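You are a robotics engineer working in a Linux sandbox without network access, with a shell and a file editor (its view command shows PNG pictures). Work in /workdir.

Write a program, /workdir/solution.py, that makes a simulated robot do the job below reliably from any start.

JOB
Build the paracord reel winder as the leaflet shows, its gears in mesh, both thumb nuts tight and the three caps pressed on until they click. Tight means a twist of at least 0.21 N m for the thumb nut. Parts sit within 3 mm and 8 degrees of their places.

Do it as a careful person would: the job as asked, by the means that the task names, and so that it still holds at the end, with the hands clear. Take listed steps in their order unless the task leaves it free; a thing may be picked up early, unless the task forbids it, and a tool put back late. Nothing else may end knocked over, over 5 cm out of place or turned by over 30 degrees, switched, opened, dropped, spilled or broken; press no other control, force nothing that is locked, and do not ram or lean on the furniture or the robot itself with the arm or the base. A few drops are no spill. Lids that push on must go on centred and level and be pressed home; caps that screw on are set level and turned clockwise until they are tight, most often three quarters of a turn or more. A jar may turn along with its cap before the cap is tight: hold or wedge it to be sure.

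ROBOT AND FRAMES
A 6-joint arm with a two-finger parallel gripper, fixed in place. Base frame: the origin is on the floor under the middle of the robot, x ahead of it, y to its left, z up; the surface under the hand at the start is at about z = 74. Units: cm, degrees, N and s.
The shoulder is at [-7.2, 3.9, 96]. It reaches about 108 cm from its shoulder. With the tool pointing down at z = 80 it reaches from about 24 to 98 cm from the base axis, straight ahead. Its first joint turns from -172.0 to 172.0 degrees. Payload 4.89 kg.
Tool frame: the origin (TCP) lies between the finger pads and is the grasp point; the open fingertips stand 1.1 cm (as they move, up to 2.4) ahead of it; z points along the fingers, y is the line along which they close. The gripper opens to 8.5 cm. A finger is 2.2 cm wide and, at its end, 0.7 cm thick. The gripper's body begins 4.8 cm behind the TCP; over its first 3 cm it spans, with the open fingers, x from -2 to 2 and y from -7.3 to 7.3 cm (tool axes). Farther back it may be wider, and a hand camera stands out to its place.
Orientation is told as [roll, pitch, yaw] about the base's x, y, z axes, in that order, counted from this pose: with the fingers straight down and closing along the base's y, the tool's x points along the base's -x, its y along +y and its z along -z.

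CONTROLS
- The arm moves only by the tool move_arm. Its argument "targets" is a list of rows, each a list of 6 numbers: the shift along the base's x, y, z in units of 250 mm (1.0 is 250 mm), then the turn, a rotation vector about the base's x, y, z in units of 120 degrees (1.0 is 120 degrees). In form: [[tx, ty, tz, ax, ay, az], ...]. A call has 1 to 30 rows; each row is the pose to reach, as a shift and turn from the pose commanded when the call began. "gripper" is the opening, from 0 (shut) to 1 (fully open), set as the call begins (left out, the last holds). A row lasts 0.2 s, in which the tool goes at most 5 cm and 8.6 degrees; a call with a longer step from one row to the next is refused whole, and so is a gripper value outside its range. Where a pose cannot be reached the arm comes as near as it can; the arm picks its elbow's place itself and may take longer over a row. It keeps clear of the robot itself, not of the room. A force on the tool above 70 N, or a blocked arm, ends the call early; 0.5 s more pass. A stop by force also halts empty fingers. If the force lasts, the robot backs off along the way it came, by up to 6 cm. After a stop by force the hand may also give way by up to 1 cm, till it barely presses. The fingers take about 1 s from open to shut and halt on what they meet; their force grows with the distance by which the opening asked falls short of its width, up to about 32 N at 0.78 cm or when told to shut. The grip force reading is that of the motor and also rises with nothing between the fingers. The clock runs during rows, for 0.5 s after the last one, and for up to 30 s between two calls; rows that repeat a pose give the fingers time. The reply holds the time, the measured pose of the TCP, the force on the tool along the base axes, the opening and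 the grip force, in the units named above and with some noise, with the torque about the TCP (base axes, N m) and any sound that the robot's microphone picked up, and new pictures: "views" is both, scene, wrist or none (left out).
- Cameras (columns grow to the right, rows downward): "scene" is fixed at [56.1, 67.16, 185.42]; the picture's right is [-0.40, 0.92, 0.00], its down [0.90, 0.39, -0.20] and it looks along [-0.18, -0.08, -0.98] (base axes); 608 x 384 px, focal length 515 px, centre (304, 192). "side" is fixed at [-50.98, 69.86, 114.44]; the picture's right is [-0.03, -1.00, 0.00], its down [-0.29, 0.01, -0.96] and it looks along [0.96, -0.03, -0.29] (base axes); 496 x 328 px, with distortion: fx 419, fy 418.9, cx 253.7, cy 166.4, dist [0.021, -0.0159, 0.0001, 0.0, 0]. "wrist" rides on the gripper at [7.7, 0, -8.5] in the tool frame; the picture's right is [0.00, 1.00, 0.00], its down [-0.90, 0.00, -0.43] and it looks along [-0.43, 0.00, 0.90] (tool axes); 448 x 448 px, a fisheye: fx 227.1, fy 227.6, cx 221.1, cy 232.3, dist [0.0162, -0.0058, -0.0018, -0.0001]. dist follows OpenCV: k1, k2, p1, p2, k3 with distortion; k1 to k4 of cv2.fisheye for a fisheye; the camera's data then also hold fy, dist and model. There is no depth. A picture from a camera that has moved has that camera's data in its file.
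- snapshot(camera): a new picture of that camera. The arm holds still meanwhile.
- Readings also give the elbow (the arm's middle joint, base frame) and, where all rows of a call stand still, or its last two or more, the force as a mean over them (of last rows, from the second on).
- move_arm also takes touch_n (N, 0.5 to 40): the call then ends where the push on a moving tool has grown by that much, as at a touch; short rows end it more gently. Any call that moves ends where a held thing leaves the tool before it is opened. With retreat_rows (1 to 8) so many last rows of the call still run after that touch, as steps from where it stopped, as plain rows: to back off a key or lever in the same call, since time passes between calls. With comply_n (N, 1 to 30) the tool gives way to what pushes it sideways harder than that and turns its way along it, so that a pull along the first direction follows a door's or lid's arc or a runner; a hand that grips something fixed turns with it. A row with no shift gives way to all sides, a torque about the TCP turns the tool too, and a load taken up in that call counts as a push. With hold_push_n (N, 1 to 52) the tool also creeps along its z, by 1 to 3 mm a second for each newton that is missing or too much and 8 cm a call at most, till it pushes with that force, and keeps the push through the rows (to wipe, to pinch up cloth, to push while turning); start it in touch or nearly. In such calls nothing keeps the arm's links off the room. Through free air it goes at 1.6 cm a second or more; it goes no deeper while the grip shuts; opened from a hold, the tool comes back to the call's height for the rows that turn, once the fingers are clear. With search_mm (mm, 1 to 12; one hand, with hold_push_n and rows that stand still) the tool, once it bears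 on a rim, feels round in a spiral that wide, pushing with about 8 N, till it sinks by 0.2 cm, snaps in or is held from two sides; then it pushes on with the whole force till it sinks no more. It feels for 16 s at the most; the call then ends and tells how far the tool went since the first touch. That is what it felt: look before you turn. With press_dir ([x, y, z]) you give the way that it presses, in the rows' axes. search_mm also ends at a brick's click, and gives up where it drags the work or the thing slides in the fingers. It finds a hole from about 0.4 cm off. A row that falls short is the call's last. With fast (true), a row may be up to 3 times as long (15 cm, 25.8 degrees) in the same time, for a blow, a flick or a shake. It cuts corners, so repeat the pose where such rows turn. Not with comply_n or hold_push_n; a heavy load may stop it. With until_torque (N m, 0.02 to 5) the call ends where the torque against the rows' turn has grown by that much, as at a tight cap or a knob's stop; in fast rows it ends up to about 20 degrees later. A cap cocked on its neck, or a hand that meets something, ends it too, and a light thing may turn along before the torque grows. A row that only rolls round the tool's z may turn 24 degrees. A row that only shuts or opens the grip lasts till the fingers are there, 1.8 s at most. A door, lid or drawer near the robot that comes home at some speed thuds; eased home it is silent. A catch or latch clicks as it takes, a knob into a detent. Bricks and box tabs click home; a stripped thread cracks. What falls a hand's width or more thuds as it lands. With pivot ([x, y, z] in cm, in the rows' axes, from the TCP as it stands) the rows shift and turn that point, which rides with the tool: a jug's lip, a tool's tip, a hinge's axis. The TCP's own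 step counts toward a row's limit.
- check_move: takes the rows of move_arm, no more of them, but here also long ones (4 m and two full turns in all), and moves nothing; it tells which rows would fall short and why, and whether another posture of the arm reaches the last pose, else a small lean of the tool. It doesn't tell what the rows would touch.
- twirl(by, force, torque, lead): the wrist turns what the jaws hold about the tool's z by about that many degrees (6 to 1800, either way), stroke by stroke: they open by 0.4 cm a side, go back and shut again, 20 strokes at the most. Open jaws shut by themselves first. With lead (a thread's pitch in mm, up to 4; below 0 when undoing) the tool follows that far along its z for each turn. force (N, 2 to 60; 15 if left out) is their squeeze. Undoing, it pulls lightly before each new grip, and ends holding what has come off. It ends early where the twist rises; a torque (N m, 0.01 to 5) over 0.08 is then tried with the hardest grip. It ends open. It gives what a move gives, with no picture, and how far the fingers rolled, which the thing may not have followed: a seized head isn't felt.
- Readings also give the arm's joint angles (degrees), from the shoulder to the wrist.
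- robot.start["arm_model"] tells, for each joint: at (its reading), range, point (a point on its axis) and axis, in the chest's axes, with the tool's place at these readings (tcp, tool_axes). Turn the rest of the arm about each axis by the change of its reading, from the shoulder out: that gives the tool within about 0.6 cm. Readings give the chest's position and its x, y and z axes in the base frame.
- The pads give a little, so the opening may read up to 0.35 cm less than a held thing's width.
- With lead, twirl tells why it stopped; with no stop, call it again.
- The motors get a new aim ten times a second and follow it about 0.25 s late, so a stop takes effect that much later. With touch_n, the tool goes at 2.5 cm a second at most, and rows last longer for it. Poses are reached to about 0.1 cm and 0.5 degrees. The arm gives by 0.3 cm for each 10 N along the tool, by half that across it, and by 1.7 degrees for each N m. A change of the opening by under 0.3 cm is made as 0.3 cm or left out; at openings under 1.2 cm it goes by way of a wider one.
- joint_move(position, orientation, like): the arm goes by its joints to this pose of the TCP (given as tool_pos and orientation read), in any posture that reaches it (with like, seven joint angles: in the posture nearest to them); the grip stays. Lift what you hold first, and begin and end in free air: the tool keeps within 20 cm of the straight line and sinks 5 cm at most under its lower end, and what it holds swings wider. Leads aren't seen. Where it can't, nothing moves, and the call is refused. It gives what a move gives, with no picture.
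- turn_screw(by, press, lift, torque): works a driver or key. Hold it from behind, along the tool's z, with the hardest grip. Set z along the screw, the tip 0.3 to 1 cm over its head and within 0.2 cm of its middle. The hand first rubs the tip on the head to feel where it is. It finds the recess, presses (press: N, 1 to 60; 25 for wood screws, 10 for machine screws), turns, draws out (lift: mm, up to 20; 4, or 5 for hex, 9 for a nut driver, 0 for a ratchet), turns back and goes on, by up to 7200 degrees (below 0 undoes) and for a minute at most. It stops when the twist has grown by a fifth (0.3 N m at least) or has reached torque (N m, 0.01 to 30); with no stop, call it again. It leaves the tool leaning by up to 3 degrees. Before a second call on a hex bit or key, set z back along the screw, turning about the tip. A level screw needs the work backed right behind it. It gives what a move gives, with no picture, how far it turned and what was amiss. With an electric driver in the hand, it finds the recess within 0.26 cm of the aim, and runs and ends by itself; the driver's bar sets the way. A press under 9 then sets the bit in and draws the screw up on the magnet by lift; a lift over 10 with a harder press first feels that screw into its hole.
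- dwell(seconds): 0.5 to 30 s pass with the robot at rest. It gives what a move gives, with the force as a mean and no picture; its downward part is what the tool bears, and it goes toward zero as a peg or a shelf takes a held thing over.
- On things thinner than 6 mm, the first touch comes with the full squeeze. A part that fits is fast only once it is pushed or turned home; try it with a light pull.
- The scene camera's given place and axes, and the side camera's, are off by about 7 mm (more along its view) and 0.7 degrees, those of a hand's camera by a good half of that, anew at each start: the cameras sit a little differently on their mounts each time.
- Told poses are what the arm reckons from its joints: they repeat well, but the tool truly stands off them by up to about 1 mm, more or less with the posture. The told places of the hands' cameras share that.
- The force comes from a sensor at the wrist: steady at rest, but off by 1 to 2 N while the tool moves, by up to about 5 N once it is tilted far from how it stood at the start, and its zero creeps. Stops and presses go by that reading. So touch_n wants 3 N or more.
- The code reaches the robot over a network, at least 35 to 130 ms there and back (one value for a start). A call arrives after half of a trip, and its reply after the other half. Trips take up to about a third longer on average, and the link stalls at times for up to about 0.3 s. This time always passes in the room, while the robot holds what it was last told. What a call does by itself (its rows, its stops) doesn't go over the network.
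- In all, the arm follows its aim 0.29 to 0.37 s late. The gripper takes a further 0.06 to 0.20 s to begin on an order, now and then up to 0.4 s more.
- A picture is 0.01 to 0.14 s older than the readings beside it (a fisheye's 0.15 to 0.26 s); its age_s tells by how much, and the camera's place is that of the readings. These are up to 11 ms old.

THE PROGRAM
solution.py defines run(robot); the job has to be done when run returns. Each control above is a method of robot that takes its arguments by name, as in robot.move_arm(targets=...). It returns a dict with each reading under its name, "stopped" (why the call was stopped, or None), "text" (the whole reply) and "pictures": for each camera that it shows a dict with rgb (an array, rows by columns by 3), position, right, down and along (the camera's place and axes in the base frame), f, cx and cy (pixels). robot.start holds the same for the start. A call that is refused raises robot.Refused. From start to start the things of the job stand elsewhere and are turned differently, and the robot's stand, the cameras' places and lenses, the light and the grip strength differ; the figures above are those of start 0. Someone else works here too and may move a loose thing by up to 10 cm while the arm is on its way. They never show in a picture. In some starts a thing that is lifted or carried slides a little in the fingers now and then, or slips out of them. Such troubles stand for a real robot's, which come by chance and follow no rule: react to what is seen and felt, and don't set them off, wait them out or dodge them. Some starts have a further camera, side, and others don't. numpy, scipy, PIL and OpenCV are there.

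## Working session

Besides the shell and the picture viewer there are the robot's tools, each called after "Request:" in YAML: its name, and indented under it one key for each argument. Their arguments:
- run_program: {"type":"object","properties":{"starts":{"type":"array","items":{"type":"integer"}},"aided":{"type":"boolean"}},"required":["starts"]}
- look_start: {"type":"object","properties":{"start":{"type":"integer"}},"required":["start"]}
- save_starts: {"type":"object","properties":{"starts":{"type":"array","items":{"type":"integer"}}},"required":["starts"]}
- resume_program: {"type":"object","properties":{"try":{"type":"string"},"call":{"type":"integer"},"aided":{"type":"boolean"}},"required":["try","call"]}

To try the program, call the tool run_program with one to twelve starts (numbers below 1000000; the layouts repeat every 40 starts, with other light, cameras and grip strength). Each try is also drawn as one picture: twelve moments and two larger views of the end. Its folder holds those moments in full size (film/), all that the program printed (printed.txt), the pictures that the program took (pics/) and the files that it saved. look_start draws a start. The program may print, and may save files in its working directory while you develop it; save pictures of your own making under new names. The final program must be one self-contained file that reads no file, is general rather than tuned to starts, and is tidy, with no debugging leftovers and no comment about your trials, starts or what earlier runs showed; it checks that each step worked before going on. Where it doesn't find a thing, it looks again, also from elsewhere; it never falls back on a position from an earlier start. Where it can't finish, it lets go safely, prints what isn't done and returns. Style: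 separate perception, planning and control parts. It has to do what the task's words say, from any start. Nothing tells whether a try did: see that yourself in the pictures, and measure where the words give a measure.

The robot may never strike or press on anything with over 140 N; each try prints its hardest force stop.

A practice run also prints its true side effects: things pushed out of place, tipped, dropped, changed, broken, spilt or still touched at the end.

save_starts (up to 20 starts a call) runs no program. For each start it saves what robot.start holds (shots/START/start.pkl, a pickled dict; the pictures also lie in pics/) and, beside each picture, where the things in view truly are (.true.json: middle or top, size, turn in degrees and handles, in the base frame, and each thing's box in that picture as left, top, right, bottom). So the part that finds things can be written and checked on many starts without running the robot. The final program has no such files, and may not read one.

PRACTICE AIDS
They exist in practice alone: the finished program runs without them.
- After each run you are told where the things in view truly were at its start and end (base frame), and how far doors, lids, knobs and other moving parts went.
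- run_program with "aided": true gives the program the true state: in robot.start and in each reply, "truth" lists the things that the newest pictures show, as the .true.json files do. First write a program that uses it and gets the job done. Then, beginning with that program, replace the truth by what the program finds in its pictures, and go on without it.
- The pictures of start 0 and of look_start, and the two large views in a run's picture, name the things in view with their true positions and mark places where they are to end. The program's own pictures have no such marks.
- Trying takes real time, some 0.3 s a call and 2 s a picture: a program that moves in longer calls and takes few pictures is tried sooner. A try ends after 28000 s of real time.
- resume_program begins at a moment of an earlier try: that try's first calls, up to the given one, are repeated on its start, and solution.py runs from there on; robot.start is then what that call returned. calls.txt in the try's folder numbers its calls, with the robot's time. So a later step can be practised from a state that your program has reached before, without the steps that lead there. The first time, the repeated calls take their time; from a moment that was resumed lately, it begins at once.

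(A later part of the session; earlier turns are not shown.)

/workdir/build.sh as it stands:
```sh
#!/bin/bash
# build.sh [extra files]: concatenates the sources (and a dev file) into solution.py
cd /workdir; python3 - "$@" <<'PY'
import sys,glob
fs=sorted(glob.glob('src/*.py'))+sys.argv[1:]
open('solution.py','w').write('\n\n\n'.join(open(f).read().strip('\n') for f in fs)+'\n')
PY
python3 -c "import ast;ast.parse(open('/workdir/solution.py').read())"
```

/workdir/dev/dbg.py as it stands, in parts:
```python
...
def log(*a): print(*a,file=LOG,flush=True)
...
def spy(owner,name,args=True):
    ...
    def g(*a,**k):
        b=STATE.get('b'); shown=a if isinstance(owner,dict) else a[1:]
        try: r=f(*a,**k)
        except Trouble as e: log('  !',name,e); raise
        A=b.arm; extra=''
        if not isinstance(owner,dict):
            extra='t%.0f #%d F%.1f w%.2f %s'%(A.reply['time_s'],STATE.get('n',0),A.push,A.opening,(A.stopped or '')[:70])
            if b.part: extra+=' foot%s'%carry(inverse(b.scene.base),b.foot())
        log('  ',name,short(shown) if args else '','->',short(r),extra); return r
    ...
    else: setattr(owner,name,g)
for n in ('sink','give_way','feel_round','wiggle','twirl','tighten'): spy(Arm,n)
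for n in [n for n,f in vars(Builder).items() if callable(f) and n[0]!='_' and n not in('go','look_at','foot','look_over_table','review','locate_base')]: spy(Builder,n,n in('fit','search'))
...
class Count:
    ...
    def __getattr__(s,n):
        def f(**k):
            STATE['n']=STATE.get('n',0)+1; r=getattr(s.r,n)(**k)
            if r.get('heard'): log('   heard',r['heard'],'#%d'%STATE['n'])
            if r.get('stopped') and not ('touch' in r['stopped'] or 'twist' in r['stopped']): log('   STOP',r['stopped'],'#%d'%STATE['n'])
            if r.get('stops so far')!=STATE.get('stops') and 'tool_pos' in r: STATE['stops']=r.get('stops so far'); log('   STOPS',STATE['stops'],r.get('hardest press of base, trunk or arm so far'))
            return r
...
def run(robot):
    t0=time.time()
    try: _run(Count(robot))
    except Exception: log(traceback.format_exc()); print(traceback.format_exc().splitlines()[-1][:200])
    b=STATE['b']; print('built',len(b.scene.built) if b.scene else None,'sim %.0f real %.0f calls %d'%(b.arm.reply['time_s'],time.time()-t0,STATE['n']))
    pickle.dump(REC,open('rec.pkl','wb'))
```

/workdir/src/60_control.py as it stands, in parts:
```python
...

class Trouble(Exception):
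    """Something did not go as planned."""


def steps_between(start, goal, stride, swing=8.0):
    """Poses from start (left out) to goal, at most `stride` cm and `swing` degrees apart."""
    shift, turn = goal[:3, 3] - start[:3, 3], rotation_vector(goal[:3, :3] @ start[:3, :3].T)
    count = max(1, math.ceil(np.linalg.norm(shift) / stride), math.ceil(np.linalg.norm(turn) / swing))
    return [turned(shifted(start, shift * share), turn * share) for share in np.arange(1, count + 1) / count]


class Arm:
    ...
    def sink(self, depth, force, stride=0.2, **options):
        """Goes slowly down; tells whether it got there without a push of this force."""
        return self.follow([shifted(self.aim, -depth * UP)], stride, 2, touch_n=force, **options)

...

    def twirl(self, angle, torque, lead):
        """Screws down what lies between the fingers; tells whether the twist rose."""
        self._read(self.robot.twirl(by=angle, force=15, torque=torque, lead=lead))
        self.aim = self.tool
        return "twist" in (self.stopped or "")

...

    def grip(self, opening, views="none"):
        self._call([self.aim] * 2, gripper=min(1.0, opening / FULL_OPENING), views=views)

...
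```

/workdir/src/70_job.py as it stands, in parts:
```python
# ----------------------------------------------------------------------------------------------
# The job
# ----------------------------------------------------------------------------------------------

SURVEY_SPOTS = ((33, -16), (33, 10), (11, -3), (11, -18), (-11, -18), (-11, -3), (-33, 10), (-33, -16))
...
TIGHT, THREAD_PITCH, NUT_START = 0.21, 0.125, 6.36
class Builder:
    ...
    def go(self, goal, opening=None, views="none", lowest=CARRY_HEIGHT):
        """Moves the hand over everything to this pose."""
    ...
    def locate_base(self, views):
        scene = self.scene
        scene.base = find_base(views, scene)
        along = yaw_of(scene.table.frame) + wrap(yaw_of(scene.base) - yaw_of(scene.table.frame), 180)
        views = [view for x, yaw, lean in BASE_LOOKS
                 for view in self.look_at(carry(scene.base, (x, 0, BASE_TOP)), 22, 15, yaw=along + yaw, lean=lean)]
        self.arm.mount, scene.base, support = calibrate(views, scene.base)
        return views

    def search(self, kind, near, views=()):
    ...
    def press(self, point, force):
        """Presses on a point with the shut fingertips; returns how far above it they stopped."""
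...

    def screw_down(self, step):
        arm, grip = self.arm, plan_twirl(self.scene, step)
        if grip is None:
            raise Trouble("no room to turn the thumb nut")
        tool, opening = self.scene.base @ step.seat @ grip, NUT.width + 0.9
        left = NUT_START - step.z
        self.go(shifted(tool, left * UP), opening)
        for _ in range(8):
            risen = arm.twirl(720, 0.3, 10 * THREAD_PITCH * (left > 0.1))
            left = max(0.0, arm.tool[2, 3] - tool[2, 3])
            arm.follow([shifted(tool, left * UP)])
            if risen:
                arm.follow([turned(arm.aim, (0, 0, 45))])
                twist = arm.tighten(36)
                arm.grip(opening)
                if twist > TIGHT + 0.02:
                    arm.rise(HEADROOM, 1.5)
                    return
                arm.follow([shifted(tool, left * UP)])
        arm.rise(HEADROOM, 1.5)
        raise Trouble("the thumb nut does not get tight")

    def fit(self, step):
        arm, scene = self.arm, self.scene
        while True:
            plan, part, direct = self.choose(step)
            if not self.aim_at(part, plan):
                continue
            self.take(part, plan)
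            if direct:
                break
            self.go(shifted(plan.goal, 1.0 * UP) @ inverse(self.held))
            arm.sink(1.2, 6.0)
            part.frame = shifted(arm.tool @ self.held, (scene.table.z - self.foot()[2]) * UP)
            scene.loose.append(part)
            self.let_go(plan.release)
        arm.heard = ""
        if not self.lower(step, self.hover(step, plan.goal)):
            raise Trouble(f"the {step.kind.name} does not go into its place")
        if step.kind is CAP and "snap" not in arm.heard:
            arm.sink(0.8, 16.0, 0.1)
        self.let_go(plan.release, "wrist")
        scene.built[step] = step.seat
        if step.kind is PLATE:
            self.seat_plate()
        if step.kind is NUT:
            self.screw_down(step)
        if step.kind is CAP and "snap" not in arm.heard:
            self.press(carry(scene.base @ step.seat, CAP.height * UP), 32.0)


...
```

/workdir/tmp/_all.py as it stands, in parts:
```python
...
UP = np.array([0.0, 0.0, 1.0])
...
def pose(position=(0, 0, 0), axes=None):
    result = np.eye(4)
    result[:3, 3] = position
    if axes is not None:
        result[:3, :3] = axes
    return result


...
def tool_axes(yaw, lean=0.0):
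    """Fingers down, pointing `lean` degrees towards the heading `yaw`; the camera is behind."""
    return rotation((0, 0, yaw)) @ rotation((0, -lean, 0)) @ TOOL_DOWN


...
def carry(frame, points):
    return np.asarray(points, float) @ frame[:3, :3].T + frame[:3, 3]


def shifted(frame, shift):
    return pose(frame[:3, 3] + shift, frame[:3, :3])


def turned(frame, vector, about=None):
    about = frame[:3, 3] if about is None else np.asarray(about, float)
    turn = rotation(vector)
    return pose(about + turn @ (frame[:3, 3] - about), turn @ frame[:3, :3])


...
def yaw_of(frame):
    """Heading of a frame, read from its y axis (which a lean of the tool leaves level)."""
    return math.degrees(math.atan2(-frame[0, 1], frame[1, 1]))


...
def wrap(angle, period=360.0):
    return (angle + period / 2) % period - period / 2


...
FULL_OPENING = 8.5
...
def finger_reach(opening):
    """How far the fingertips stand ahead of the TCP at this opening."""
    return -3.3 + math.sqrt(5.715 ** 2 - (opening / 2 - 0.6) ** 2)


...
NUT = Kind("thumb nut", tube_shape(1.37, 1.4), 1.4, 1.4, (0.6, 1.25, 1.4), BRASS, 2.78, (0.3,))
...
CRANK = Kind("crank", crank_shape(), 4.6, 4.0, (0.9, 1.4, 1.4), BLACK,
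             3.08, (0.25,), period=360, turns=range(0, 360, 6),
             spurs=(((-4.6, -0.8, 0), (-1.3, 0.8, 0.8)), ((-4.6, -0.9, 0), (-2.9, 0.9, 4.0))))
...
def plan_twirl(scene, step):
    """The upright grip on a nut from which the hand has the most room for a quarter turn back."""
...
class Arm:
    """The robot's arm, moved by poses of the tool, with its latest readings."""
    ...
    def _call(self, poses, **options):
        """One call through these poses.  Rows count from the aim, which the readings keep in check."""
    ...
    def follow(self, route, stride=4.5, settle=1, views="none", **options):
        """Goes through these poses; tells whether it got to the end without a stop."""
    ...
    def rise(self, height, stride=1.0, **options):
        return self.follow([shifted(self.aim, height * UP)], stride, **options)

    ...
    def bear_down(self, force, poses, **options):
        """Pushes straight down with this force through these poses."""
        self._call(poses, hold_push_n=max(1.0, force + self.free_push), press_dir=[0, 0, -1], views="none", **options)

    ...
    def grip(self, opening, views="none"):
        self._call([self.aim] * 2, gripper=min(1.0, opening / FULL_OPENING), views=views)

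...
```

View /workdir/runs/018_start2/film.png

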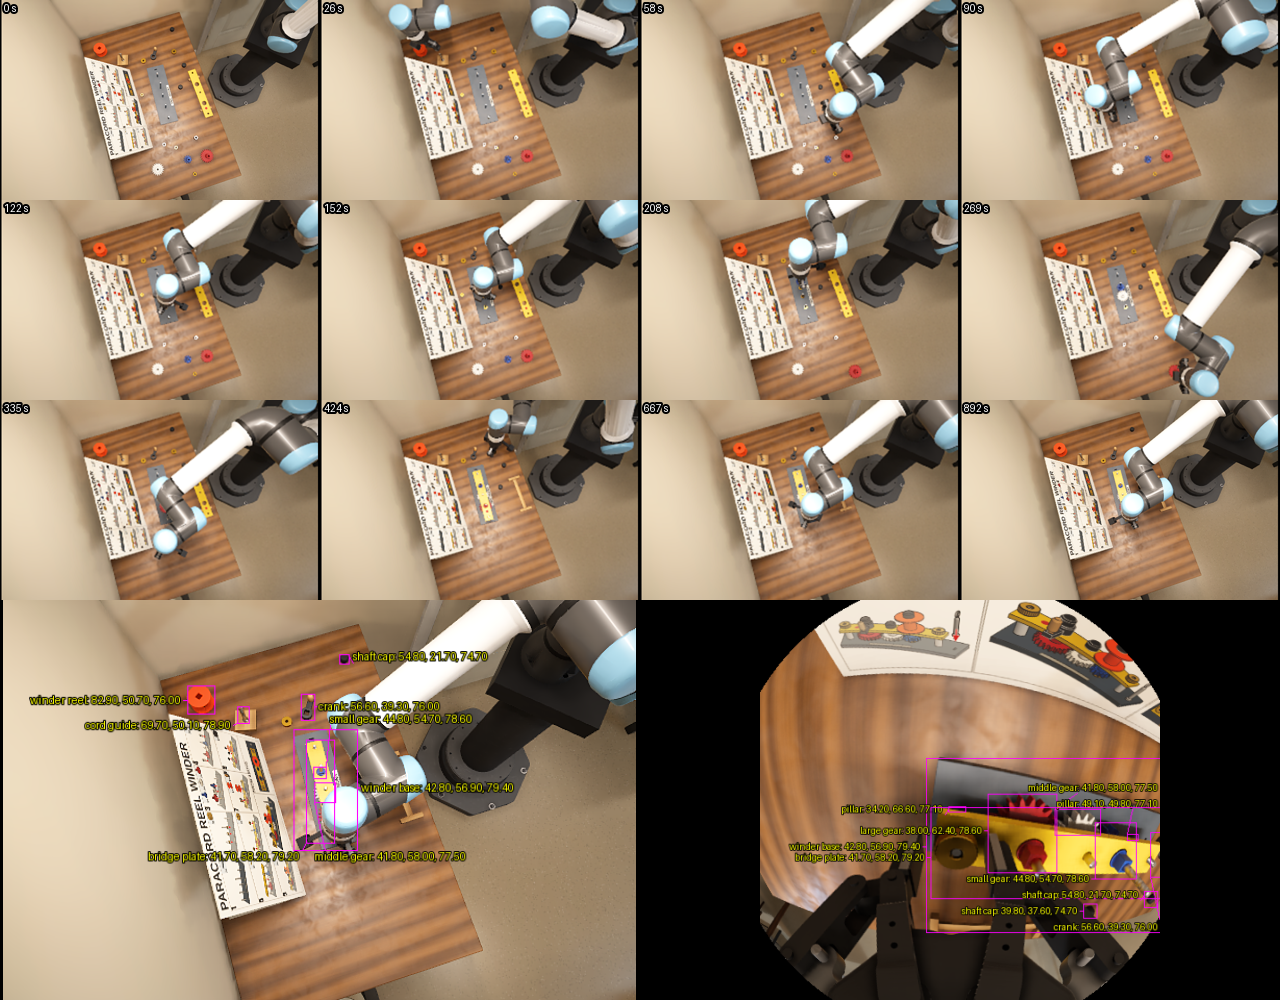

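```bash
cd /workdir && for r in 012 013 014; do echo == $r; grep -i "twirl\|turn\|shut\|stroke" runs/${r}_start0/printed.txt | cut -c1-210 | head -24; done; cat dev/exlib.py | cut -c1-220
```

```text
== 012
shut 394.2 [30.39, 55.81, 76.68] [-0.2, 0.1, -0.3] F [0.71, 0.0, -0.65] T [-0.01, 0.06, -0.01] w 2.79 32.0  
twirl 6.24 434.6 [32.78, 69.09, 82.92] [0.2, -0.1, 45.1] F [0.38, 0.28, -0.86] T [-0.02, 0.06, -0.01] w 4.22 0.0  {'fingers rolled': 360.0, 'strokes': 4}
strokes: 4
twirl 6.14 465.7 [32.67, 68.95, 82.82] [0.9, -0.4, 45.1] F [0.3, 0.52, -0.36] T [-0.03, 0.02, -0.01] w 4.22 0.1  {'fingers rolled': 360.0, 'strokes': 4}
strokes: 4
twirl 6.03 497.2 [32.77, 68.98, 82.71] [1.7, -0.6, 45.2] F [0.31, 0.35, -1.08] T [-0.03, 0.04, -0.01] w 4.22 0.1  {'fingers rolled': 360.0, 'strokes': 4}
strokes: 4
twirl 5.94 528.1 [32.76, 68.97, 82.62] [2.2, -0.1, 45.2] F [0.42, 0.23, -0.64] T [-0.01, 0.13, 0.0] w 4.15 0.0  {'fingers rolled': 360.0, 'strokes': 4}
strokes: 4
== 013
twirl 5.62 602.5 [32.7, 69.03, 82.3] [-0.1, -1.0, 126.3] F [0.58, 0.57, -0.61] T [-0.11, 0.13, 0.0] w 4.15 0.1 the twist at the wrist rose to the torque asked for {'fingers rolled': 728.0, 'strokes': 8}
strokes: 8
shut 609.4 [32.75, 69.07, 82.31] [0.0, 0.0, 45.1] F [-0.1, 0.9, -0.36] T [-0.13, 0.12, -0.06] w 2.79 32.1  
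turn 610.7 [32.76, 69.08, 82.31] [0.0, 0.0, 43.3] F [0.61, -0.03, 0.07] T [-0.03, -0.03, 0.14] w 2.79 31.8  
turn 612.0 [32.76, 69.08, 82.31] [0.0, 0.0, 41.2] F [0.55, -0.01, -0.82] T [-0.07, 0.02, 0.11] w 2.75 31.6  
turn 613.3 [32.77, 69.08, 82.31] [0.0, 0.0, 39.4] F [0.22, 0.02, -0.76] T [-0.06, -0.06, 0.18] w 2.75 31.3  
turn 614.6 [32.77, 69.08, 82.31] [0.0, 0.0, 37.4] F [0.4, 0.26, -0.49] T [-0.09, 0.07, 0.19] w 2.75 31.3  
turn 615.9 [32.77, 69.07, 82.31] [0.0, 0.0, 35.5] F [0.51, -0.13, -0.43] T [0.09, 0.02, 0.23] w 2.75 31.7  
turn 617.2 [32.77, 69.07, 82.3] [0.0, 0.0, 33.5] F [0.59, 0.51, -0.45] T [0.07, 0.12, 0.25] w 2.75 31.6  
turn 618.5 [32.77, 69.07, 82.3] [0.0, 0.0, 31.4] F [0.86, 0.19, -0.23] T [-0.12, 0.06, 0.32] w 2.75 31.8  
turn 619.8 [32.78, 69.07, 82.3] [0.0, 0.0, 29.3] F [0.71, 0.11, -0.26] T [-0.01, 0.15, 0.19] w 2.75 31.7  
turn 621.0 [32.78, 69.07, 82.3] [0.0, 0.0, 27.6] F [0.56, 0.0, 0.08] T [-0.06, 0.06, 0.2] w 2.79 32.0  
turn 622.4 [32.78, 69.07, 82.3] [0.0, 0.0, 25.3] F [0.61, -0.06, -0.3] T [0.03, 0.11, 0.18] w 2.79 31.7  
turn 623.6 [32.78, 69.06, 82.3] [0.0, 0.0, 23.5] F [0.47, 0.21, -0.32] T [0.07, 0.13, 0.13] w 2.79 31.8  
turn 624.9 [32.78, 69.06, 82.29] [0.0, 0.0, 21.1] F [0.23, -0.36, -0.45] T [-0.05, 0.06, 0.15] w 2.79 32.0  
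== 014
shut 637.9 [63.16, 43.4, 77.33] [-0.2, 0.1, 46.6] F [0.22, 0.41, -0.11] T [-0.02, -0.02, 0.0] w 6.15 31.0  
shut 664.4 [45.96, 42.17, 76.61] [-0.1, 0.0, 15.2] F [0.36, 0.25, -0.21] T [-0.06, 0.04, 0.0] w 3.09 31.6  
shut 699.3 [37.79, 36.65, 76.8] [0.2, 0.2, -0.1] F [0.28, 0.07, -0.22] T [-0.01, 0.09, 0.0] w 2.35 31.6  
shut 740.4 [54.06, 42.14, 76.81] [0.4, -0.1, 0.0] F [-0.09, 0.44, -0.69] T [-0.04, 0.0, 0.0] w 2.35 31.3  
shut 774.4 [71.88, 44.01, 86.79] [-0.1, -0.8, 51.8] F [0.49, -0.06, -0.84] T [0.08, 0.05, -0.01] w 0.0 25.9  {'hardest press of base, trunk or arm so far': '52 N', 'stops so far': 5}
np.set_printoptions(precision=3,suppress=True,linewidth=200)
MOUNT0=np.array([0.226,0.477,0.43,-0.081,0.108,-0.068])
class A:
    def __init__(s,robot): s.r=robot; s.take(robot.start)
    def take(s,r):
        s.last=r; s.tool=pose(r['tool_pos'],Rotation.from_euler('xyz',r['orientation'],degrees=True).as_matrix()@TOOL_DOWN); return r
    def by(s,d,w=(0,0,0),step=4.5,rstep=8,hold=1,**k):
        d=np.array(d,float); w=np.array(w,float)
        n=max(1,int(np.ceil(np.linalg.norm(d)/step)),int(np.ceil(np.linalg.norm(w)/rstep)))
        if n+hold>30:
            r=s.by(d/2,w/2,step,rstep,hold,**{a:b for a,b in k.items() if a!='views'})
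            return r if r['stopped'] else s.by(d/2,w/2,step,rstep,hold,**k)
        rows=[[float(x) for x in np.r_[d*(i+1)/n/25,w*(i+1)/n/120]] for i in range(n)]
        return s.take(s.r.move_arm(targets=rows+[rows[-1]]*hold,**k))
    def to(s,T,**k):
        return s.by(T[:3,3]-s.tool[:3,3],rotation_vector(T[:3,:3]@s.tool[:3,:3].T),**k)
    def exact(s,T,**k):
        s.to(T); return s.to(T,**k)
    def over(s,T,z=92,**k):
        if s.tool[2,3]<z-1: s.by([0,0,z-s.tool[2,3]])
        s.to(shifted(T,[0,0,z-T[2,3]]),**k)
    def show(s,tag=''):
        r=s.last; print(tag,r['time_s'],r['tool_pos'],r['orientation'],'F',r.get('mean force',r['force']),'T',r['wrist_torque'],'w',r['grip_width'],r['grip_force'],(r['stopped'] or '')[:60],{k:v for k,v in r.items() if k
KNOWN={'stopped','text','time_s','tool_pos','orientation','force','mean force','wrist_torque','grip_width','grip_force','joint angles','elbow','chest position','chest axes','pictures','truth','arm_model',"joints allow a 
def TT(x,y,z,yaw,lean=0): return pose((x,y,z),tool_axes(yaw,lean))
BASE=upright(41.901,59.898,74,-45.044)
PX=[-12.95,-7.365,-1.585,2.973,9.444]; PH=[6.75,8.15,6.8,10.85,6.75]
def pin(i): return carry(BASE,[PX[i],0,PH[i]])
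```

```bash
cd /workdir && cat > dev/ex12.py <<'E'
np.set_printoptions(precision=2,suppress=True,linewidth=200)
def run(robot):
    a=Arm(robot); T=shifted(a.tool,(0,0,-0.76-0.05)); print(a.tool[:3,3],yaw_of(a.tool),a.reply['joint angles'])
    T=pose(T[:3,3],tool_axes(yaw_of(T)))
    a.follow([T]); tot=0; n=0
    for k in range(34):
        rows=[turned(T,(0,0,90-22.5*i)) for i in range(5)]
        a._call([a.aim]+rows[::-1][1:]+rows[:1],gripper=3.7/8.5,views='none')
        a._call([a.aim]+rows[1:]+rows[-1:],gripper=0,until_torque=0.25,views='none')
        r=a.reply; ang=90-wrap(yaw_of(a.tool)-yaw_of(T)); tot+=ang
        if k%4==0 or a.stopped: print(k,'%.0f'%tot,r['time_s'],a.tool[:3,3]-T[:3,3],r['orientation'],r['force'],r['wrist_torque'],r['grip_width'],r['grip_force'],(a.stopped or '')[:50],r.get('heard',''))
        n+=bool(a.stopped)
        if n>=3: break
    for thr,sw in ((0.28,8),(0.32,8),(0.36,8),(0.28,3),(0.32,3),(0.36,3),(0.28,1),(0.32,1)):
        a._call([a.aim],gripper=3.7/8.5,views='none'); a.follow([turned(T,(0,0,80))])
        a._call([a.aim]+[turned(T,(0,0,80-sw*i)) for i in range(1,min(29,80//sw))],gripper=0,until_torque=thr,views='none')
        tw=[a.twist]; st=a.stopped; ang=80-wrap(yaw_of(a.tool)-yaw_of(T))
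        for _ in range(4): a._call([a.aim],views='none'); tw.append(a.twist)
        print(thr,sw,'%.0f'%ang,bool(st),tw,a.reply['force'])
    a.grip(3.7); a.rise(7,views='wrist')
E
./build.sh dev/ex12.py
```

```text
(no output)
```

Request:
resume_program:
  try: "018_start2"
  call: 180

```text
start 2: the program ran to its end; ended at 694 s after 115 calls; force stops 0; side effects: none; picture: runs/019_start2/film.png
truly, at the start (base frame, cm): winder base middle [42.8, 56.9, 79.4], turned -48.0 degrees; shaft bush middle [11.3, 84.3, 74.4], turned -86.0 degrees; large gear middle [9.6, 74.1, 76.3], turned 115.0 degrees; shaft bush middle [24.5, 77.5, 74.4], turned 33.0 degrees; middle gear middle [27.7, 90.4, 75.2], turned 116.0 degrees; shaft bush middle [51.7, 61.9, 74.4], turned -64.0 degrees; small gear middle [17.1, 79.8, 76.3], turned -168.0 degrees; pillar middle [18.3, 69.0, 75.7], turned 85.0 degrees; pillar middle [30.3, 78.9, 75.7], turned 8.0 degrees; bridge plate middle [25.8, 47.7, 75.6], turned -44.0 degrees; crank middle [56.6, 39.3, 76.0], turned 102.0 degrees; winder reel middle [82.9, 50.7, 76.0], turned -7.0 degrees; cord guide middle [69.7, 50.1, 78.9], turned -60.0 degrees; shaft cap middle [54.8, 21.7, 74.7], turned 35.0 degrees; shaft cap middle [36.1, 49.2, 74.7], turned -124.0 degrees; shaft cap middle [39.8, 37.6, 74.7], turned 134.0 degrees
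truly, at the end (base frame, cm): winder base middle [42.8, 56.9, 79.4], turned -48.0 degrees; shaft bush middle [41.8, 58.1, 75.8], turned -84.0 degrees; large gear middle [38.0, 62.4, 78.6], turned 131.0 degrees; shaft bush middle [38.0, 62.4, 75.8], turned 34.0 degrees; middle gear middle [41.8, 58.1, 77.5], turned 121.0 degrees; shaft bush middle [44.8, 54.7, 75.8], turned -56.0 degrees; small gear middle [44.8, 54.7, 78.6], turned -139.0 degrees; pillar middle [34.2, 66.6, 77.1], turned 87.0 degrees; pillar middle [49.1, 49.9, 77.1], turned 10.0 degrees; bridge plate middle [41.7, 58.2, 79.2], turned -48.0 degrees; crank middle [56.6, 39.3, 76.0], turned 102.0 degrees; winder reel middle [82.9, 50.7, 76.0], turned -7.0 degrees; cord guide middle [69.7, 50.1, 78.9], turned -60.0 degrees; shaft cap middle [54.8, 21.7, 74.7], turned 35.0 degrees; shaft cap middle [36.1, 49.2, 74.7], turned -124.0 degrees; shaft cap middle [39.8, 37.6, 74.7], turned 134.0 degrees
[34.35 66.57 83.05] -48.6 [56.2, 41.0, 0.0, 81.1, 122.1, 89.9, 104.8]
0 90 451.3 [-0.08 -0.03  0.  ] [0.2, -0.1, -48.7] [-3.3, -1.3, 0.3] [-0.06, -0.02, 0.07] 2.75 23.7  
4 451 470.2 [-0.02 -0.08  0.02] [0.0, -0.2, -49.0] [-2.3, -4.1, 0.3] [-0.04, -0.01, 0.05] 2.75 23.6  
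8 811 489.7 [ 0.   -0.08 -0.01] [0.0, -0.2, -48.9] [-1.8, -3.6, 1.5] [-0.08, 0.0, 0.08] 2.75 23.8  
12 1172 508.2 [-0.03 -0.09 -0.02] [0.1, -0.1, -48.6] [-1.5, -3.3, -0.4] [-0.18, 0.02, 0.03] 2.75 23.7  
16 1532 527.2 [-0.02 -0.07 -0.02] [-0.1, 0.0, -48.8] [-2.2, -4.9, 0.7] [-0.09, -0.04, 0.03] 2.75 24.2  
20 1893 546.5 [ 0.   -0.08  0.01] [-0.1, 0.1, -48.7] [-1.4, -4.0, 1.0] [-0.15, 0.0, 0.04] 2.72 23.7  
24 2253 566.5 [-0.08 -0.03 -0.02] [-0.1, -0.1, -48.5] [-2.0, -4.6, 0.9] [-0.11, 0.09, 0.12] 2.81 24.2  
25 2315 571.1 [ 0.04 -0.04  0.04] [-0.2, 0.1, -20.6] [-0.4, 0.3, -0.1] [-0.11, 0.04, -0.07] 2.75 24.0 stopped in row 5: the torque grew by the amount as 
26 2377 575.5 [ 0.02 -0.05  0.  ] [-0.1, 0.0, -20.9] [-0.5, 0.2, 0.5] [-0.06, -0.05, -0.09] 2.81 23.9 stopped in row 6: the torque grew by the amount as 
27 2439 579.9 [-0.01 -0.03 -0.02] [-0.1, 0.0, -20.1] [0.0, 0.8, -1.0] [-0.12, 0.01, -0.07] 2.75 23.3 stopped in row 5: the torque grew by the amount as 
0.28 8 72 False [0.21, 0.13, 0.11, 0.09, 0.08] [-0.6, -3.7, 1.0]
0.32 8 72 False [0.23, 0.16, 0.12, 0.1, 0.1] [-1.3, -2.5, 0.2]
0.36 8 72 False [0.2, 0.15, 0.1, 0.08, 0.09] [-2.9, -2.3, -0.1]
0.28 3 31 True [-0.03, 0.0, 0.06, 0.03, 0.06] [0.1, 0.0, 0.1]
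0.32 3 75 False [0.26, 0.16, 0.15, 0.14, 0.12] [-2.3, -3.0, 1.2]
0.36 3 75 False [0.23, 0.14, 0.13, 0.1, 0.08] [-3.0, -3.2, -0.5]
0.28 1 28 False [0.16, 0.13, 0.09, 0.08, 0.06] [-0.6, -0.9, 0.6]
0.32 1 28 False [0.18, 0.13, 0.1, 0.06, 0.03] [0.5, -0.4, 0.7]
```

```bash
cd /workdir && grep -n "" runs/019_start2/calls.txt | sed -n '1,2p;236,240p' ; cat > dev/ex12.py <<'E'
np.set_printoptions(precision=2,suppress=True,linewidth=200)
def run(robot):
    a=Arm(robot); T=pose([34.35,66.57,82.24],tool_axes(-48.6)); print(a.tool[:3,3],yaw_of(a.tool))
    a.grip(3.7)
    def stroke(thr,sw,g,dz=0,n=None):
        a._call([a.aim],gripper=3.7/8.5,views='none'); a.follow([turned(shifted(T,(0,0,dz)),(0,0,80))]); t0=a.twist
        a.grip(g); t1=a.twist
        a._call([turned(shifted(T,(0,0,dz)),(0,0,80-sw*i)) for i in range(1,n or min(29,int(80//sw)+1))],until_torque=thr,views='none')
        return '%.2f:%s%.0f(%.2f,%.2f,%.2f)'%(thr,'Y' if a.stopped else 'n',80-wrap(yaw_of(a.tool)-yaw_of(T)),t0,t1,a.twist)
    for sw in (3,8,20):
        print('open',sw,[stroke(t,sw,3.7) for t in (0.03,0.06,0.1)])
        print('shut',sw,[stroke(t,sw,0) for t in (0.2,0.23,0.26,0.29,0.32)],a.reply['grip_force'])
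    for dz in (-0.15,0.4):
        print('dz',dz,[stroke(t,8,0,dz) for t in (0.23,0.26,0.29,0.32)])
    a.grip(3.7); a.rise(3); a.grip(0)
    P=pose([34.35,66.57,74+7.0+finger_reach(0)+0.2],tool_axes(-48.6+80))
    a.follow([P])
    for F,thr in ((20,0.1),(20,0.2),(40,0.2),(40,0.3)):
        a.follow([P]); a.bear_down(F,[a.aim]*10); z=a.tool[2,3]-P[2,3]; f=a.push
        a.bear_down(F,[turned(a.aim,(0,0,-5*i)) for i in range(1,15)],until_torque=thr)
        print('top',F,thr,bool(a.stopped),'%.0f'%wrap(yaw_of(P)-yaw_of(a.tool)),a.twist,'%.2f %.1f %.1f'%(z,f,a.push),a.heard.strip())
        a.rise(1.5)
    a.rise(7,views='wrist')
E
./build.sh dev/ex12.py
```

```text
1:1 1.2 s move_arm
2:2 7.9 s move_arm
236:236 577.5 s move_arm
237:237 579.9 s move_arm
238:238 580.9 s move_arm
239:239 583.2 s move_arm
240:240 587.9 s move_arm
```

Request:
resume_program:
  try: "019_start2"
  call: 237

```text
start 2: the program ran to its end; ended at 869 s after 150 calls; force stops 0; side effects: none; picture: runs/020_start2/film.png
truly, at the start (base frame, cm): winder base middle [42.8, 56.9, 79.4], turned -48.0 degrees; shaft bush middle [11.3, 84.3, 74.4], turned -86.0 degrees; large gear middle [9.6, 74.1, 76.3], turned 115.0 degrees; shaft bush middle [24.5, 77.5, 74.4], turned 33.0 degrees; middle gear middle [27.7, 90.4, 75.2], turned 116.0 degrees; shaft bush middle [51.7, 61.9, 74.4], turned -64.0 degrees; small gear middle [17.1, 79.8, 76.3], turned -168.0 degrees; pillar middle [18.3, 69.0, 75.7], turned 85.0 degrees; pillar middle [30.3, 78.9, 75.7], turned 8.0 degrees; bridge plate middle [25.8, 47.7, 75.6], turned -44.0 degrees; crank middle [56.6, 39.3, 76.0], turned 102.0 degrees; winder reel middle [82.9, 50.7, 76.0], turned -7.0 degrees; cord guide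 middle [69.7, 50.1, 78.9], turned -60.0 degrees; shaft cap middle [54.8, 21.7, 74.7], turned 35.0 degrees; shaft cap middle [36.1, 49.2, 74.7], turned -124.0 degrees; shaft cap middle [39.8, 37.6, 74.7], turned 134.0 degrees
truly, at the end (base frame, cm): winder base middle [42.8, 56.9, 79.4], turned -48.0 degrees; large gear middle [38.0, 62.4, 78.6], turned 131.0 degrees; middle gear middle [41.8, 58.1, 77.5], turned 121.0 degrees; small gear middle [44.8, 54.7, 78.6], turned -139.0 degrees; pillar middle [34.2, 66.6, 77.1], turned 87.0 degrees; pillar middle [49.1, 49.8, 77.1], turned 10.0 degrees; bridge plate middle [41.7, 58.2, 79.2], turned -48.0 degrees; crank middle [56.6, 39.3, 76.0], turned 102.0 degrees; winder reel middle [82.9, 50.7, 76.0], turned -7.0 degrees; cord guide middle [69.7, 50.1, 78.9], turned -60.0 degrees; shaft cap middle [54.8, 21.7, 74.7], turned 35.0 degrees; shaft cap middle [36.1, 49.2, 74.7], turned -124.0 degrees; shaft cap middle [39.8, 37.6, 74.7], turned 134.0 degrees; thumb nut middle [59.9, 45.4, 74.7], turned 156.0 degrees; thumb nut middle [34.3, 66.6, 80.3], turned 170.0 degrees; winder leaflet middle [56.1, 74.5, 87.3], turned -45.0 degrees
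[34.35 66.55 82.22] -20.1
open 3 ['0.03:n78(0.01,0.01,0.01)', '0.06:n78(0.01,0.02,0.02)', '0.10:n78(0.01,0.01,0.01)']
shut 3 ['0.20:Y5(0.00,-0.01,-0.09)', '0.23:Y7(0.01,0.04,-0.08)', '0.26:Y7(0.02,-0.01,-0.10)', '0.29:n77(0.02,-0.02,0.20)', '0.32:n77(0.02,-0.02,0.23)'] 24.0
open 8 ['0.03:n80(0.01,0.01,0.00)', '0.06:n80(0.00,0.00,0.01)', '0.10:n80(0.00,0.01,0.03)']
shut 8 ['0.20:Y8(0.01,-0.05,-0.11)', '0.23:Y10(0.01,-0.02,-0.08)', '0.26:Y76(0.01,-0.03,-0.06)', '0.29:n80(0.02,-0.04,0.18)', '0.32:n80(0.01,0.02,0.23)'] 23.8
open 20 ['0.03:n80(0.00,0.00,0.01)', '0.06:n80(0.01,0.01,0.01)', '0.10:n80(0.00,0.01,0.02)']
shut 20 ['0.20:Y57(0.01,0.00,-0.05)', '0.23:Y14(0.02,0.01,-0.08)', '0.26:Y56(0.01,-0.03,-0.10)', '0.29:n79(-0.01,0.03,0.24)', '0.32:n80(0.01,0.00,0.23)'] 23.9
dz -0.15 ['0.23:Y12(0.02,0.03,-0.15)', '0.26:Y30(0.01,0.01,-0.09)', '0.29:Y33(0.01,-0.03,-0.06)', '0.32:n79(0.01,-0.01,0.16)']
dz 0.4 ['0.23:Y12(0.01,-0.02,-0.08)', '0.26:Y13(0.00,-0.01,-0.12)', '0.29:n80(0.01,0.00,0.27)', '0.32:n80(0.02,0.01,0.27)']
top 20 0.1 True 1 0.01 -0.19 17.7 1.0 
top 20 0.2 False 70 0.14 -0.22 17.8 20.1 
top 40 0.2 True 1 0.01 -0.22 33.6 3.3 
top 40 0.3 True 19 0.01 -0.22 32.1 2.9
```

```bash
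cd /workdir
python3 - <<'E'
s=open('src/60_control.py').read()
old=s[s.index('    def twirl(self'):s.index('    def grip(self')]
new='''    def stroke(self, end, opening, torque, swing=22.5):
        """Turns back open, then clockwise to the end pose with the fingers shut; tells whether the twist rose to `torque`."""
        start = turned(end, (0, 0, STROKE))
        self._call([self.aim] + steps_between(self.aim, start, 1.0, 22.5) + [start], gripper=opening / FULL_OPENING, views="none")
        self._call([self.aim] + steps_between(start, end, 1.0, swing), gripper=0.0, until_torque=torque, views="none")
        return "torque" in (self.stopped or "")

'''
s=s.replace(old,new)
s=s.replace('''class Trouble(Exception):''','''STROKE = 90


class Trouble(Exception):''').replace('''# ----------------------------------------------------------------------------------------------


STROKE''','''# ----------------------------------------------------------------------------------------------

STROKE''')
open('src/60_control.py','w').write(s)
s=open('src/70_job.py').read()
old=s[s.index('    def screw_down(self'):s.index('    def fit(self')]
new='''    def screw_down(self, step):
        arm, grip = self.arm, plan_twirl(self.scene, step)
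        if grip is None:
            raise Trouble("no room to turn the thumb nut")
        seat, opening = self.scene.base @ step.seat, NUT.width + 0.9
        self.go(shifted(seat @ grip, 2.0 * UP), opening)
        arm.sink(2.0, 10.0, 0.4)
        tight = any(arm.stroke(seat @ grip, opening, TIGHT + 0.02) for _ in range(32))
        arm.stroke(seat @ grip, opening, 0.33, 4.0)
        arm.grip(opening)
        arm.rise(3.0)
        if self.press(carry(seat, NUT.height * UP), 8.0) > 0.2:
            raise Trouble("the thumb nut does not go down")
        if not tight:
            raise Trouble("the thumb nut does not get tight")

'''
s=s.replace(old,new)
open('src/70_job.py','w').write(s)
s=open('dev/dbg.py').read()
s=s.replace("'wiggle','twirl','tighten')","'wiggle')")
s=s.replace("""            if r.get('stopped') and not ('touch' in r['stopped'] or 'twist' in r['stopped']): log('   STOP',r['stopped'],'#%d'%STATE['n'])""",
"""            if r.get('stopped') and 'as much as was asked' not in r['stopped']: log('   STOP',r['stopped'][:150],'#%d'%STATE['n'])
            if r.get('grip_force',0)>15 and 'gf' not in STATE: STATE['gf']=r['grip_force']""")
s=s.replace("print('built',","print('grip',STATE.get('gf'),'built',")
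s=s.replace("(A.stopped or '')[:70])","'S' if A.stopped else '')")
s=s.replace("""    return v
Arm.view=view""","""    if b.part and s.reply.get('truth'):
        k=b.part.kind; fr=s.tool@b.held; c=carry(fr,(-1.53*(k is CRANK),0,k.height/2))
        T=[t for t in s.reply['truth'] if k.name in t['name']]
        if T:
            t=min(T,key=lambda t:np.linalg.norm(t['centre']-c)); log('    truth-held',(t['centre']-c)@tool_axes(yaw_of(s.tool)),'%.0f'%wrap(t['yaw']-yaw_of(fr),k.period or 1),t.get('size'),t.get('tilt',''))
    return v
Arm.view=view""")
open('dev/dbg.py','w').write(s)
E
./build.sh dev/dbg.py
```

```text
(no output)
```

Request:
run_program:
  starts: [2,1,3,4]
  aided: true

```text
start 2: the program ran to its end; ended at 947 s after 396 calls; force stops 0; side effects: none; picture: runs/021_start2/film.png
truly, at the start (base frame, cm): winder base middle [42.8, 56.9, 79.4], turned -48.0 degrees; shaft bush middle [11.3, 84.3, 74.4], turned -86.0 degrees; large gear middle [9.6, 74.1, 76.3], turned 115.0 degrees; shaft bush middle [24.5, 77.5, 74.4], turned 33.0 degrees; middle gear middle [27.7, 90.4, 75.2], turned 116.0 degrees; shaft bush middle [51.7, 61.9, 74.4], turned -64.0 degrees; small gear middle [17.1, 79.8, 76.3], turned -168.0 degrees; pillar middle [18.3, 69.0, 75.7], turned 85.0 degrees; pillar middle [30.3, 78.9, 75.7], turned 8.0 degrees; bridge plate middle [25.8, 47.7, 75.6], turned -44.0 degrees; crank middle [56.6, 39.3, 76.0], turned 102.0 degrees; winder reel middle [82.9, 50.7, 76.0], turned -7.0 degrees; cord guide middle [69.7, 50.1, 78.9], turned -60.0 degrees; shaft cap middle [54.8, 21.7, 74.7], turned 35.0 degrees; shaft cap middle [36.1, 49.2, 74.7], turned -124.0 degrees; shaft cap middle [39.8, 37.6, 74.7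], turned 134.0 degrees
truly, at the end (base frame, cm): winder base middle [42.8, 56.9, 79.4], turned -48.0 degrees; shaft bush middle [41.8, 58.1, 75.8], turned -84.0 degrees; large gear middle [38.0, 62.4, 78.6], turned 131.0 degrees; shaft bush middle [38.0, 62.4, 75.8], turned 35.0 degrees; middle gear middle [41.8, 58.1, 77.5], turned 122.0 degrees; shaft bush middle [44.8, 54.6, 75.8], turned -57.0 degrees; small gear middle [44.8, 54.6, 78.6], turned -139.0 degrees; pillar middle [34.2, 66.5, 77.1], turned 86.0 degrees; pillar middle [49.2, 49.8, 77.1], turned 10.0 degrees; bridge plate middle [41.7, 58.2, 79.2], turned -48.0 degrees; crank middle [36.8, 61.3, 81.8], turned 41.0 degrees; winder reel middle [44.9, 54.6, 81.8], turned -49.0 degrees; cord guide middle [51.8, 46.8, 78.8], turned -54.0 degrees; shaft cap middle [44.8, 54.6, 84.7], turned -14.0 degrees; shaft cap middle [38.0, 62.4, 82.1], turned -122.0 degrees; shaft cap middle [41.8, 58.1, 80.7], turned 135.0 degrees
grip 24.2 built 17 sim 947 real 641 calls 396

start 1: the program ran to its end; ended at 967 s after 392 calls; force stops 0; side effects: none; picture: runs/021_start1/film.png
truly, at the start (base frame, cm): winder base middle [50.0, 53.9, 79.4], turned -36.0 degrees; shaft bush middle [37.1, 72.6, 74.4], turned -74.0 degrees; large gear middle [21.9, 72.7, 76.3], turned -180.0 degrees; shaft bush middle [34.6, 76.4, 74.4], turned 132.0 degrees; middle gear middle [29.9, 51.6, 75.2], turned -135.0 degrees; shaft bush middle [9.8, 60.3, 74.4], turned -150.0 degrees; small gear middle [37.7, 87.3, 76.3], turned -27.0 degrees; pillar middle [26.8, 61.0, 75.7], turned 78.0 degrees; pillar middle [23.4, 53.4, 75.7], turned 175.0 degrees; bridge plate middle [39.5, 33.1, 75.6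], turned -46.0 degrees; crank middle [57.8, 23.5, 76.0], turned -70.0 degrees; winder reel middle [71.9, 28.3, 76.0], turned -23.0 degrees; cord guide middle [81.3, 35.3, 78.9], turned -65.0 degrees; shaft cap middle [43.5, 44.9, 74.7], turned 70.0 degrees; shaft cap middle [73.6, 18.7, 74.7], turned 172.0 degrees; shaft cap middle [46.7, 40.5, 74.7], turned -127.0 degrees
truly, at the end (base frame, cm): winder base middle [49.9, 53.9, 79.4], turned -36.0 degrees; shaft bush middle [44.0, 58.2, 75.8], turned -70.0 degrees; large gear middle [44.0, 58.2, 78.6], turned 144.0 degrees; shaft bush middle [52.4, 52.1, 75.8], turned 133.0 degrees; middle gear middle [48.7, 54.8, 77.5], turned -126.0 degrees; shaft bush middle [48.7, 54.8, 75.8], turned -146.0 degrees; small gear middle [52.4, 52.1, 78.6], turned -36.0 degrees; pillar middle [57.7, 48.3, 77.1], turned 82.0 degrees; pillar middle [39.5, 61.5, 77.1], turned 180.0 degrees; bridge plate middle [48.5, 54.8, 79.2], turned -36.0 degrees; crank middle [43.1, 56.9, 81.8], turned 54.0 degrees; winder reel middle [52.4, 52.1, 81.8], turned -35.0 degrees; cord guide middle [60.8, 45.9, 78.8], turned -39.0 degrees; shaft cap middle [44.0, 58.2, 82.1], turned 73.0 degrees; shaft cap middle [52.4, 52.1, 84.7], turned 176.0 degrees; shaft cap middle [48.7, 54.8, 80.7], turned -123.0 degrees
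grip 26.6 built 17 sim 967 real 637 calls 392

start 3: the program ran to its end; ended at 998 s after 392 calls; force stops 0; side effects: none; picture: runs/021_start3/film.png
truly, at the start (base frame, cm): winder base middle [72.0, 12.8, 79.4], turned -90.0 degrees; shaft bush middle [82.2, 49.3, 74.4], turned -126.0 degrees; large gear middle [73.0, 36.5, 76.3], turned -90.0 degrees; shaft bush middle [73.1, 48.7, 74.4], turned 166.0 degrees; middle gear middle [62.7, 36.1, 75.2], turned 98.0 degrees; shaft bush middle [74.9, 54.7, 74.4], turned -56.0 degrees; small gear middle [57.8, 44.9, 76.3], turned 154.0 degrees; pillar middle [82.6, 44.8, 75.7], turned 5.0 degrees; pillar middle [56.8, 51.5, 75.7], turned -149.0 degrees; bridge plate middle [55.4, 21.6, 75.6], turned -92.0 degrees; crank middle [61.1, -14.8, 76.0], turned 174.0 degrees; winder reel middle [72.6, -8.7, 76.0], turned -59.0 degrees; cord guide middle [86.0, -16.0, 78.9], turned -99.0 degrees; shaft cap middle [62.7, 20.6, 74.7], turned -20.0 degrees; shaft cap middle [67.0, -26.5, 74.7], turned 173.0 degrees; shaft cap middle [62.2, -9.3, 74.7], turned -138.0 degrees
truly, at the end (base frame, cm): winder base middle [72.0, 12.8, 79.4], turned -90.0 degrees; shaft bush middle [72.0, 9.8, 75.8], turned -130.0 degrees; large gear middle [71.9, 20.1, 78.6], turned -90.0 degrees; shaft bush middle [71.9, 20.1, 75.8], turned 180.0 degrees; middle gear middle [71.9, 14.3, 77.5], turned 100.0 degrees; shaft bush middle [72.0, 14.3, 75.8], turned -56.0 degrees; small gear middle [72.0, 9.7, 78.6], turned 179.0 degrees; pillar middle [72.0, 3.4, 77.1], turned 5.0 degrees; pillar middle [72.0, 25.7, 77.1], turned -148.0 degrees; bridge plate middle [72.0, 14.5, 79.2], turned -90.0 degrees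; crank middle [70.3, 20.1, 81.8], turned 0.0 degrees; winder reel middle [71.9, 9.8, 81.8], turned -92.0 degrees; cord guide middle [72.0, -0.7, 78.8], turned -96.0 degrees; shaft cap middle [72.0, 14.3, 80.7], turned -71.0 degrees; shaft cap middle [72.0, 9.8, 84.7], turned 172.0 degrees; shaft cap middle [72.0, 20.1, 82.1], turned -138.0 degrees
grip 38.0 built 17 sim 998 real 651 calls 392

start 4: the program ran to its end; ended at 408 s after 159 calls; force stops 0; side effects: none; picture: runs/021_start4/film.png
truly, at the start (base frame, cm): winder base middle [39.8, 64.1, 79.4], turned -41.0 degrees; shaft bush middle [10.1, 63.7, 74.4], turned 5.0 degrees; large gear middle [15.1, 80.4, 76.3], turned 41.0 degrees; shaft bush middle [14.6, 67.2, 74.4], turned -128.0 degrees; middle gear middle [4.3, 75.7, 75.2], turned -174.0 degrees; shaft bush middle [-6.5, 79.8, 74.4], turned -124.0 degrees; small gear middle [23.8, 87.5, 76.3], turned 95.0 degrees; pillar middle [28.2, 62.9, 75.7], turned -101.0 degrees; pillar middle [20.0, 71.8, 75.7], turned -147.0 degrees; bridge plate middle [26.5, 52.9, 75.6], turned -38.0 degrees; crank middle [45.9, 35.0, 76.0], turned -51.0 degrees; winder reel middle [53.7, 42.6, 76.0], turned 63.0 degrees; cord guide middle [58.4, 50.4, 78.9], turned -36.0 degrees; shaft cap middle [53.0, 30.5, 74.7], turned 146.0 degrees; shaft cap middle [68.8, 40.6, 74.7], turned 71.0 degrees; shaft cap middle [42.0, 31.1, 74.7], turned 162.0 degrees
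truly, at the end (base frame, cm): winder base middle [39.8, 64.1, 79.4], turned -41.0 degrees; shaft bush middle [38.6, 65.1, 75.8], turned 4.0 degrees; large gear middle [15.1, 80.4, 76.3], turned 41.0 degrees; shaft bush middle [34.3, 68.9, 75.8], turned -126.0 degrees; middle gear middle [4.3, 75.7, 75.2], turned -174.0 degrees; shaft bush middle [-6.5, 79.8, 74.4], turned -124.0 degrees; small gear middle [23.8, 87.5, 76.3], turned 95.0 degrees; pillar middle [28.2, 62.9, 75.7], turned -101.0 degrees; pillar middle [20.0, 71.8, 75.7], turned -147.0 degrees; bridge plate middle [26.5, 52.9, 75.6], turned -38.0 degrees; crank middle [45.9, 35.0, 76.0], turned -51.0 degrees; winder reel middle [53.7, 42.6, 76.0], turned 63.0 degrees; cord guide middle [58.4, 50.4, 78.9], turned -36.0 degrees; shaft cap middle [53.0, 30.5, 74.7], turned 146.0 degrees; shaft cap middle [68.8, 40.6, 74.7], turned 71.0 degrees; shaft cap middle [42.0, 31.1, 74.7], turned 162.0 degrees
<run_path>.Trouble: a bush is not to be found
grip 20.6 built 2 sim 408 real 204 calls 159
```

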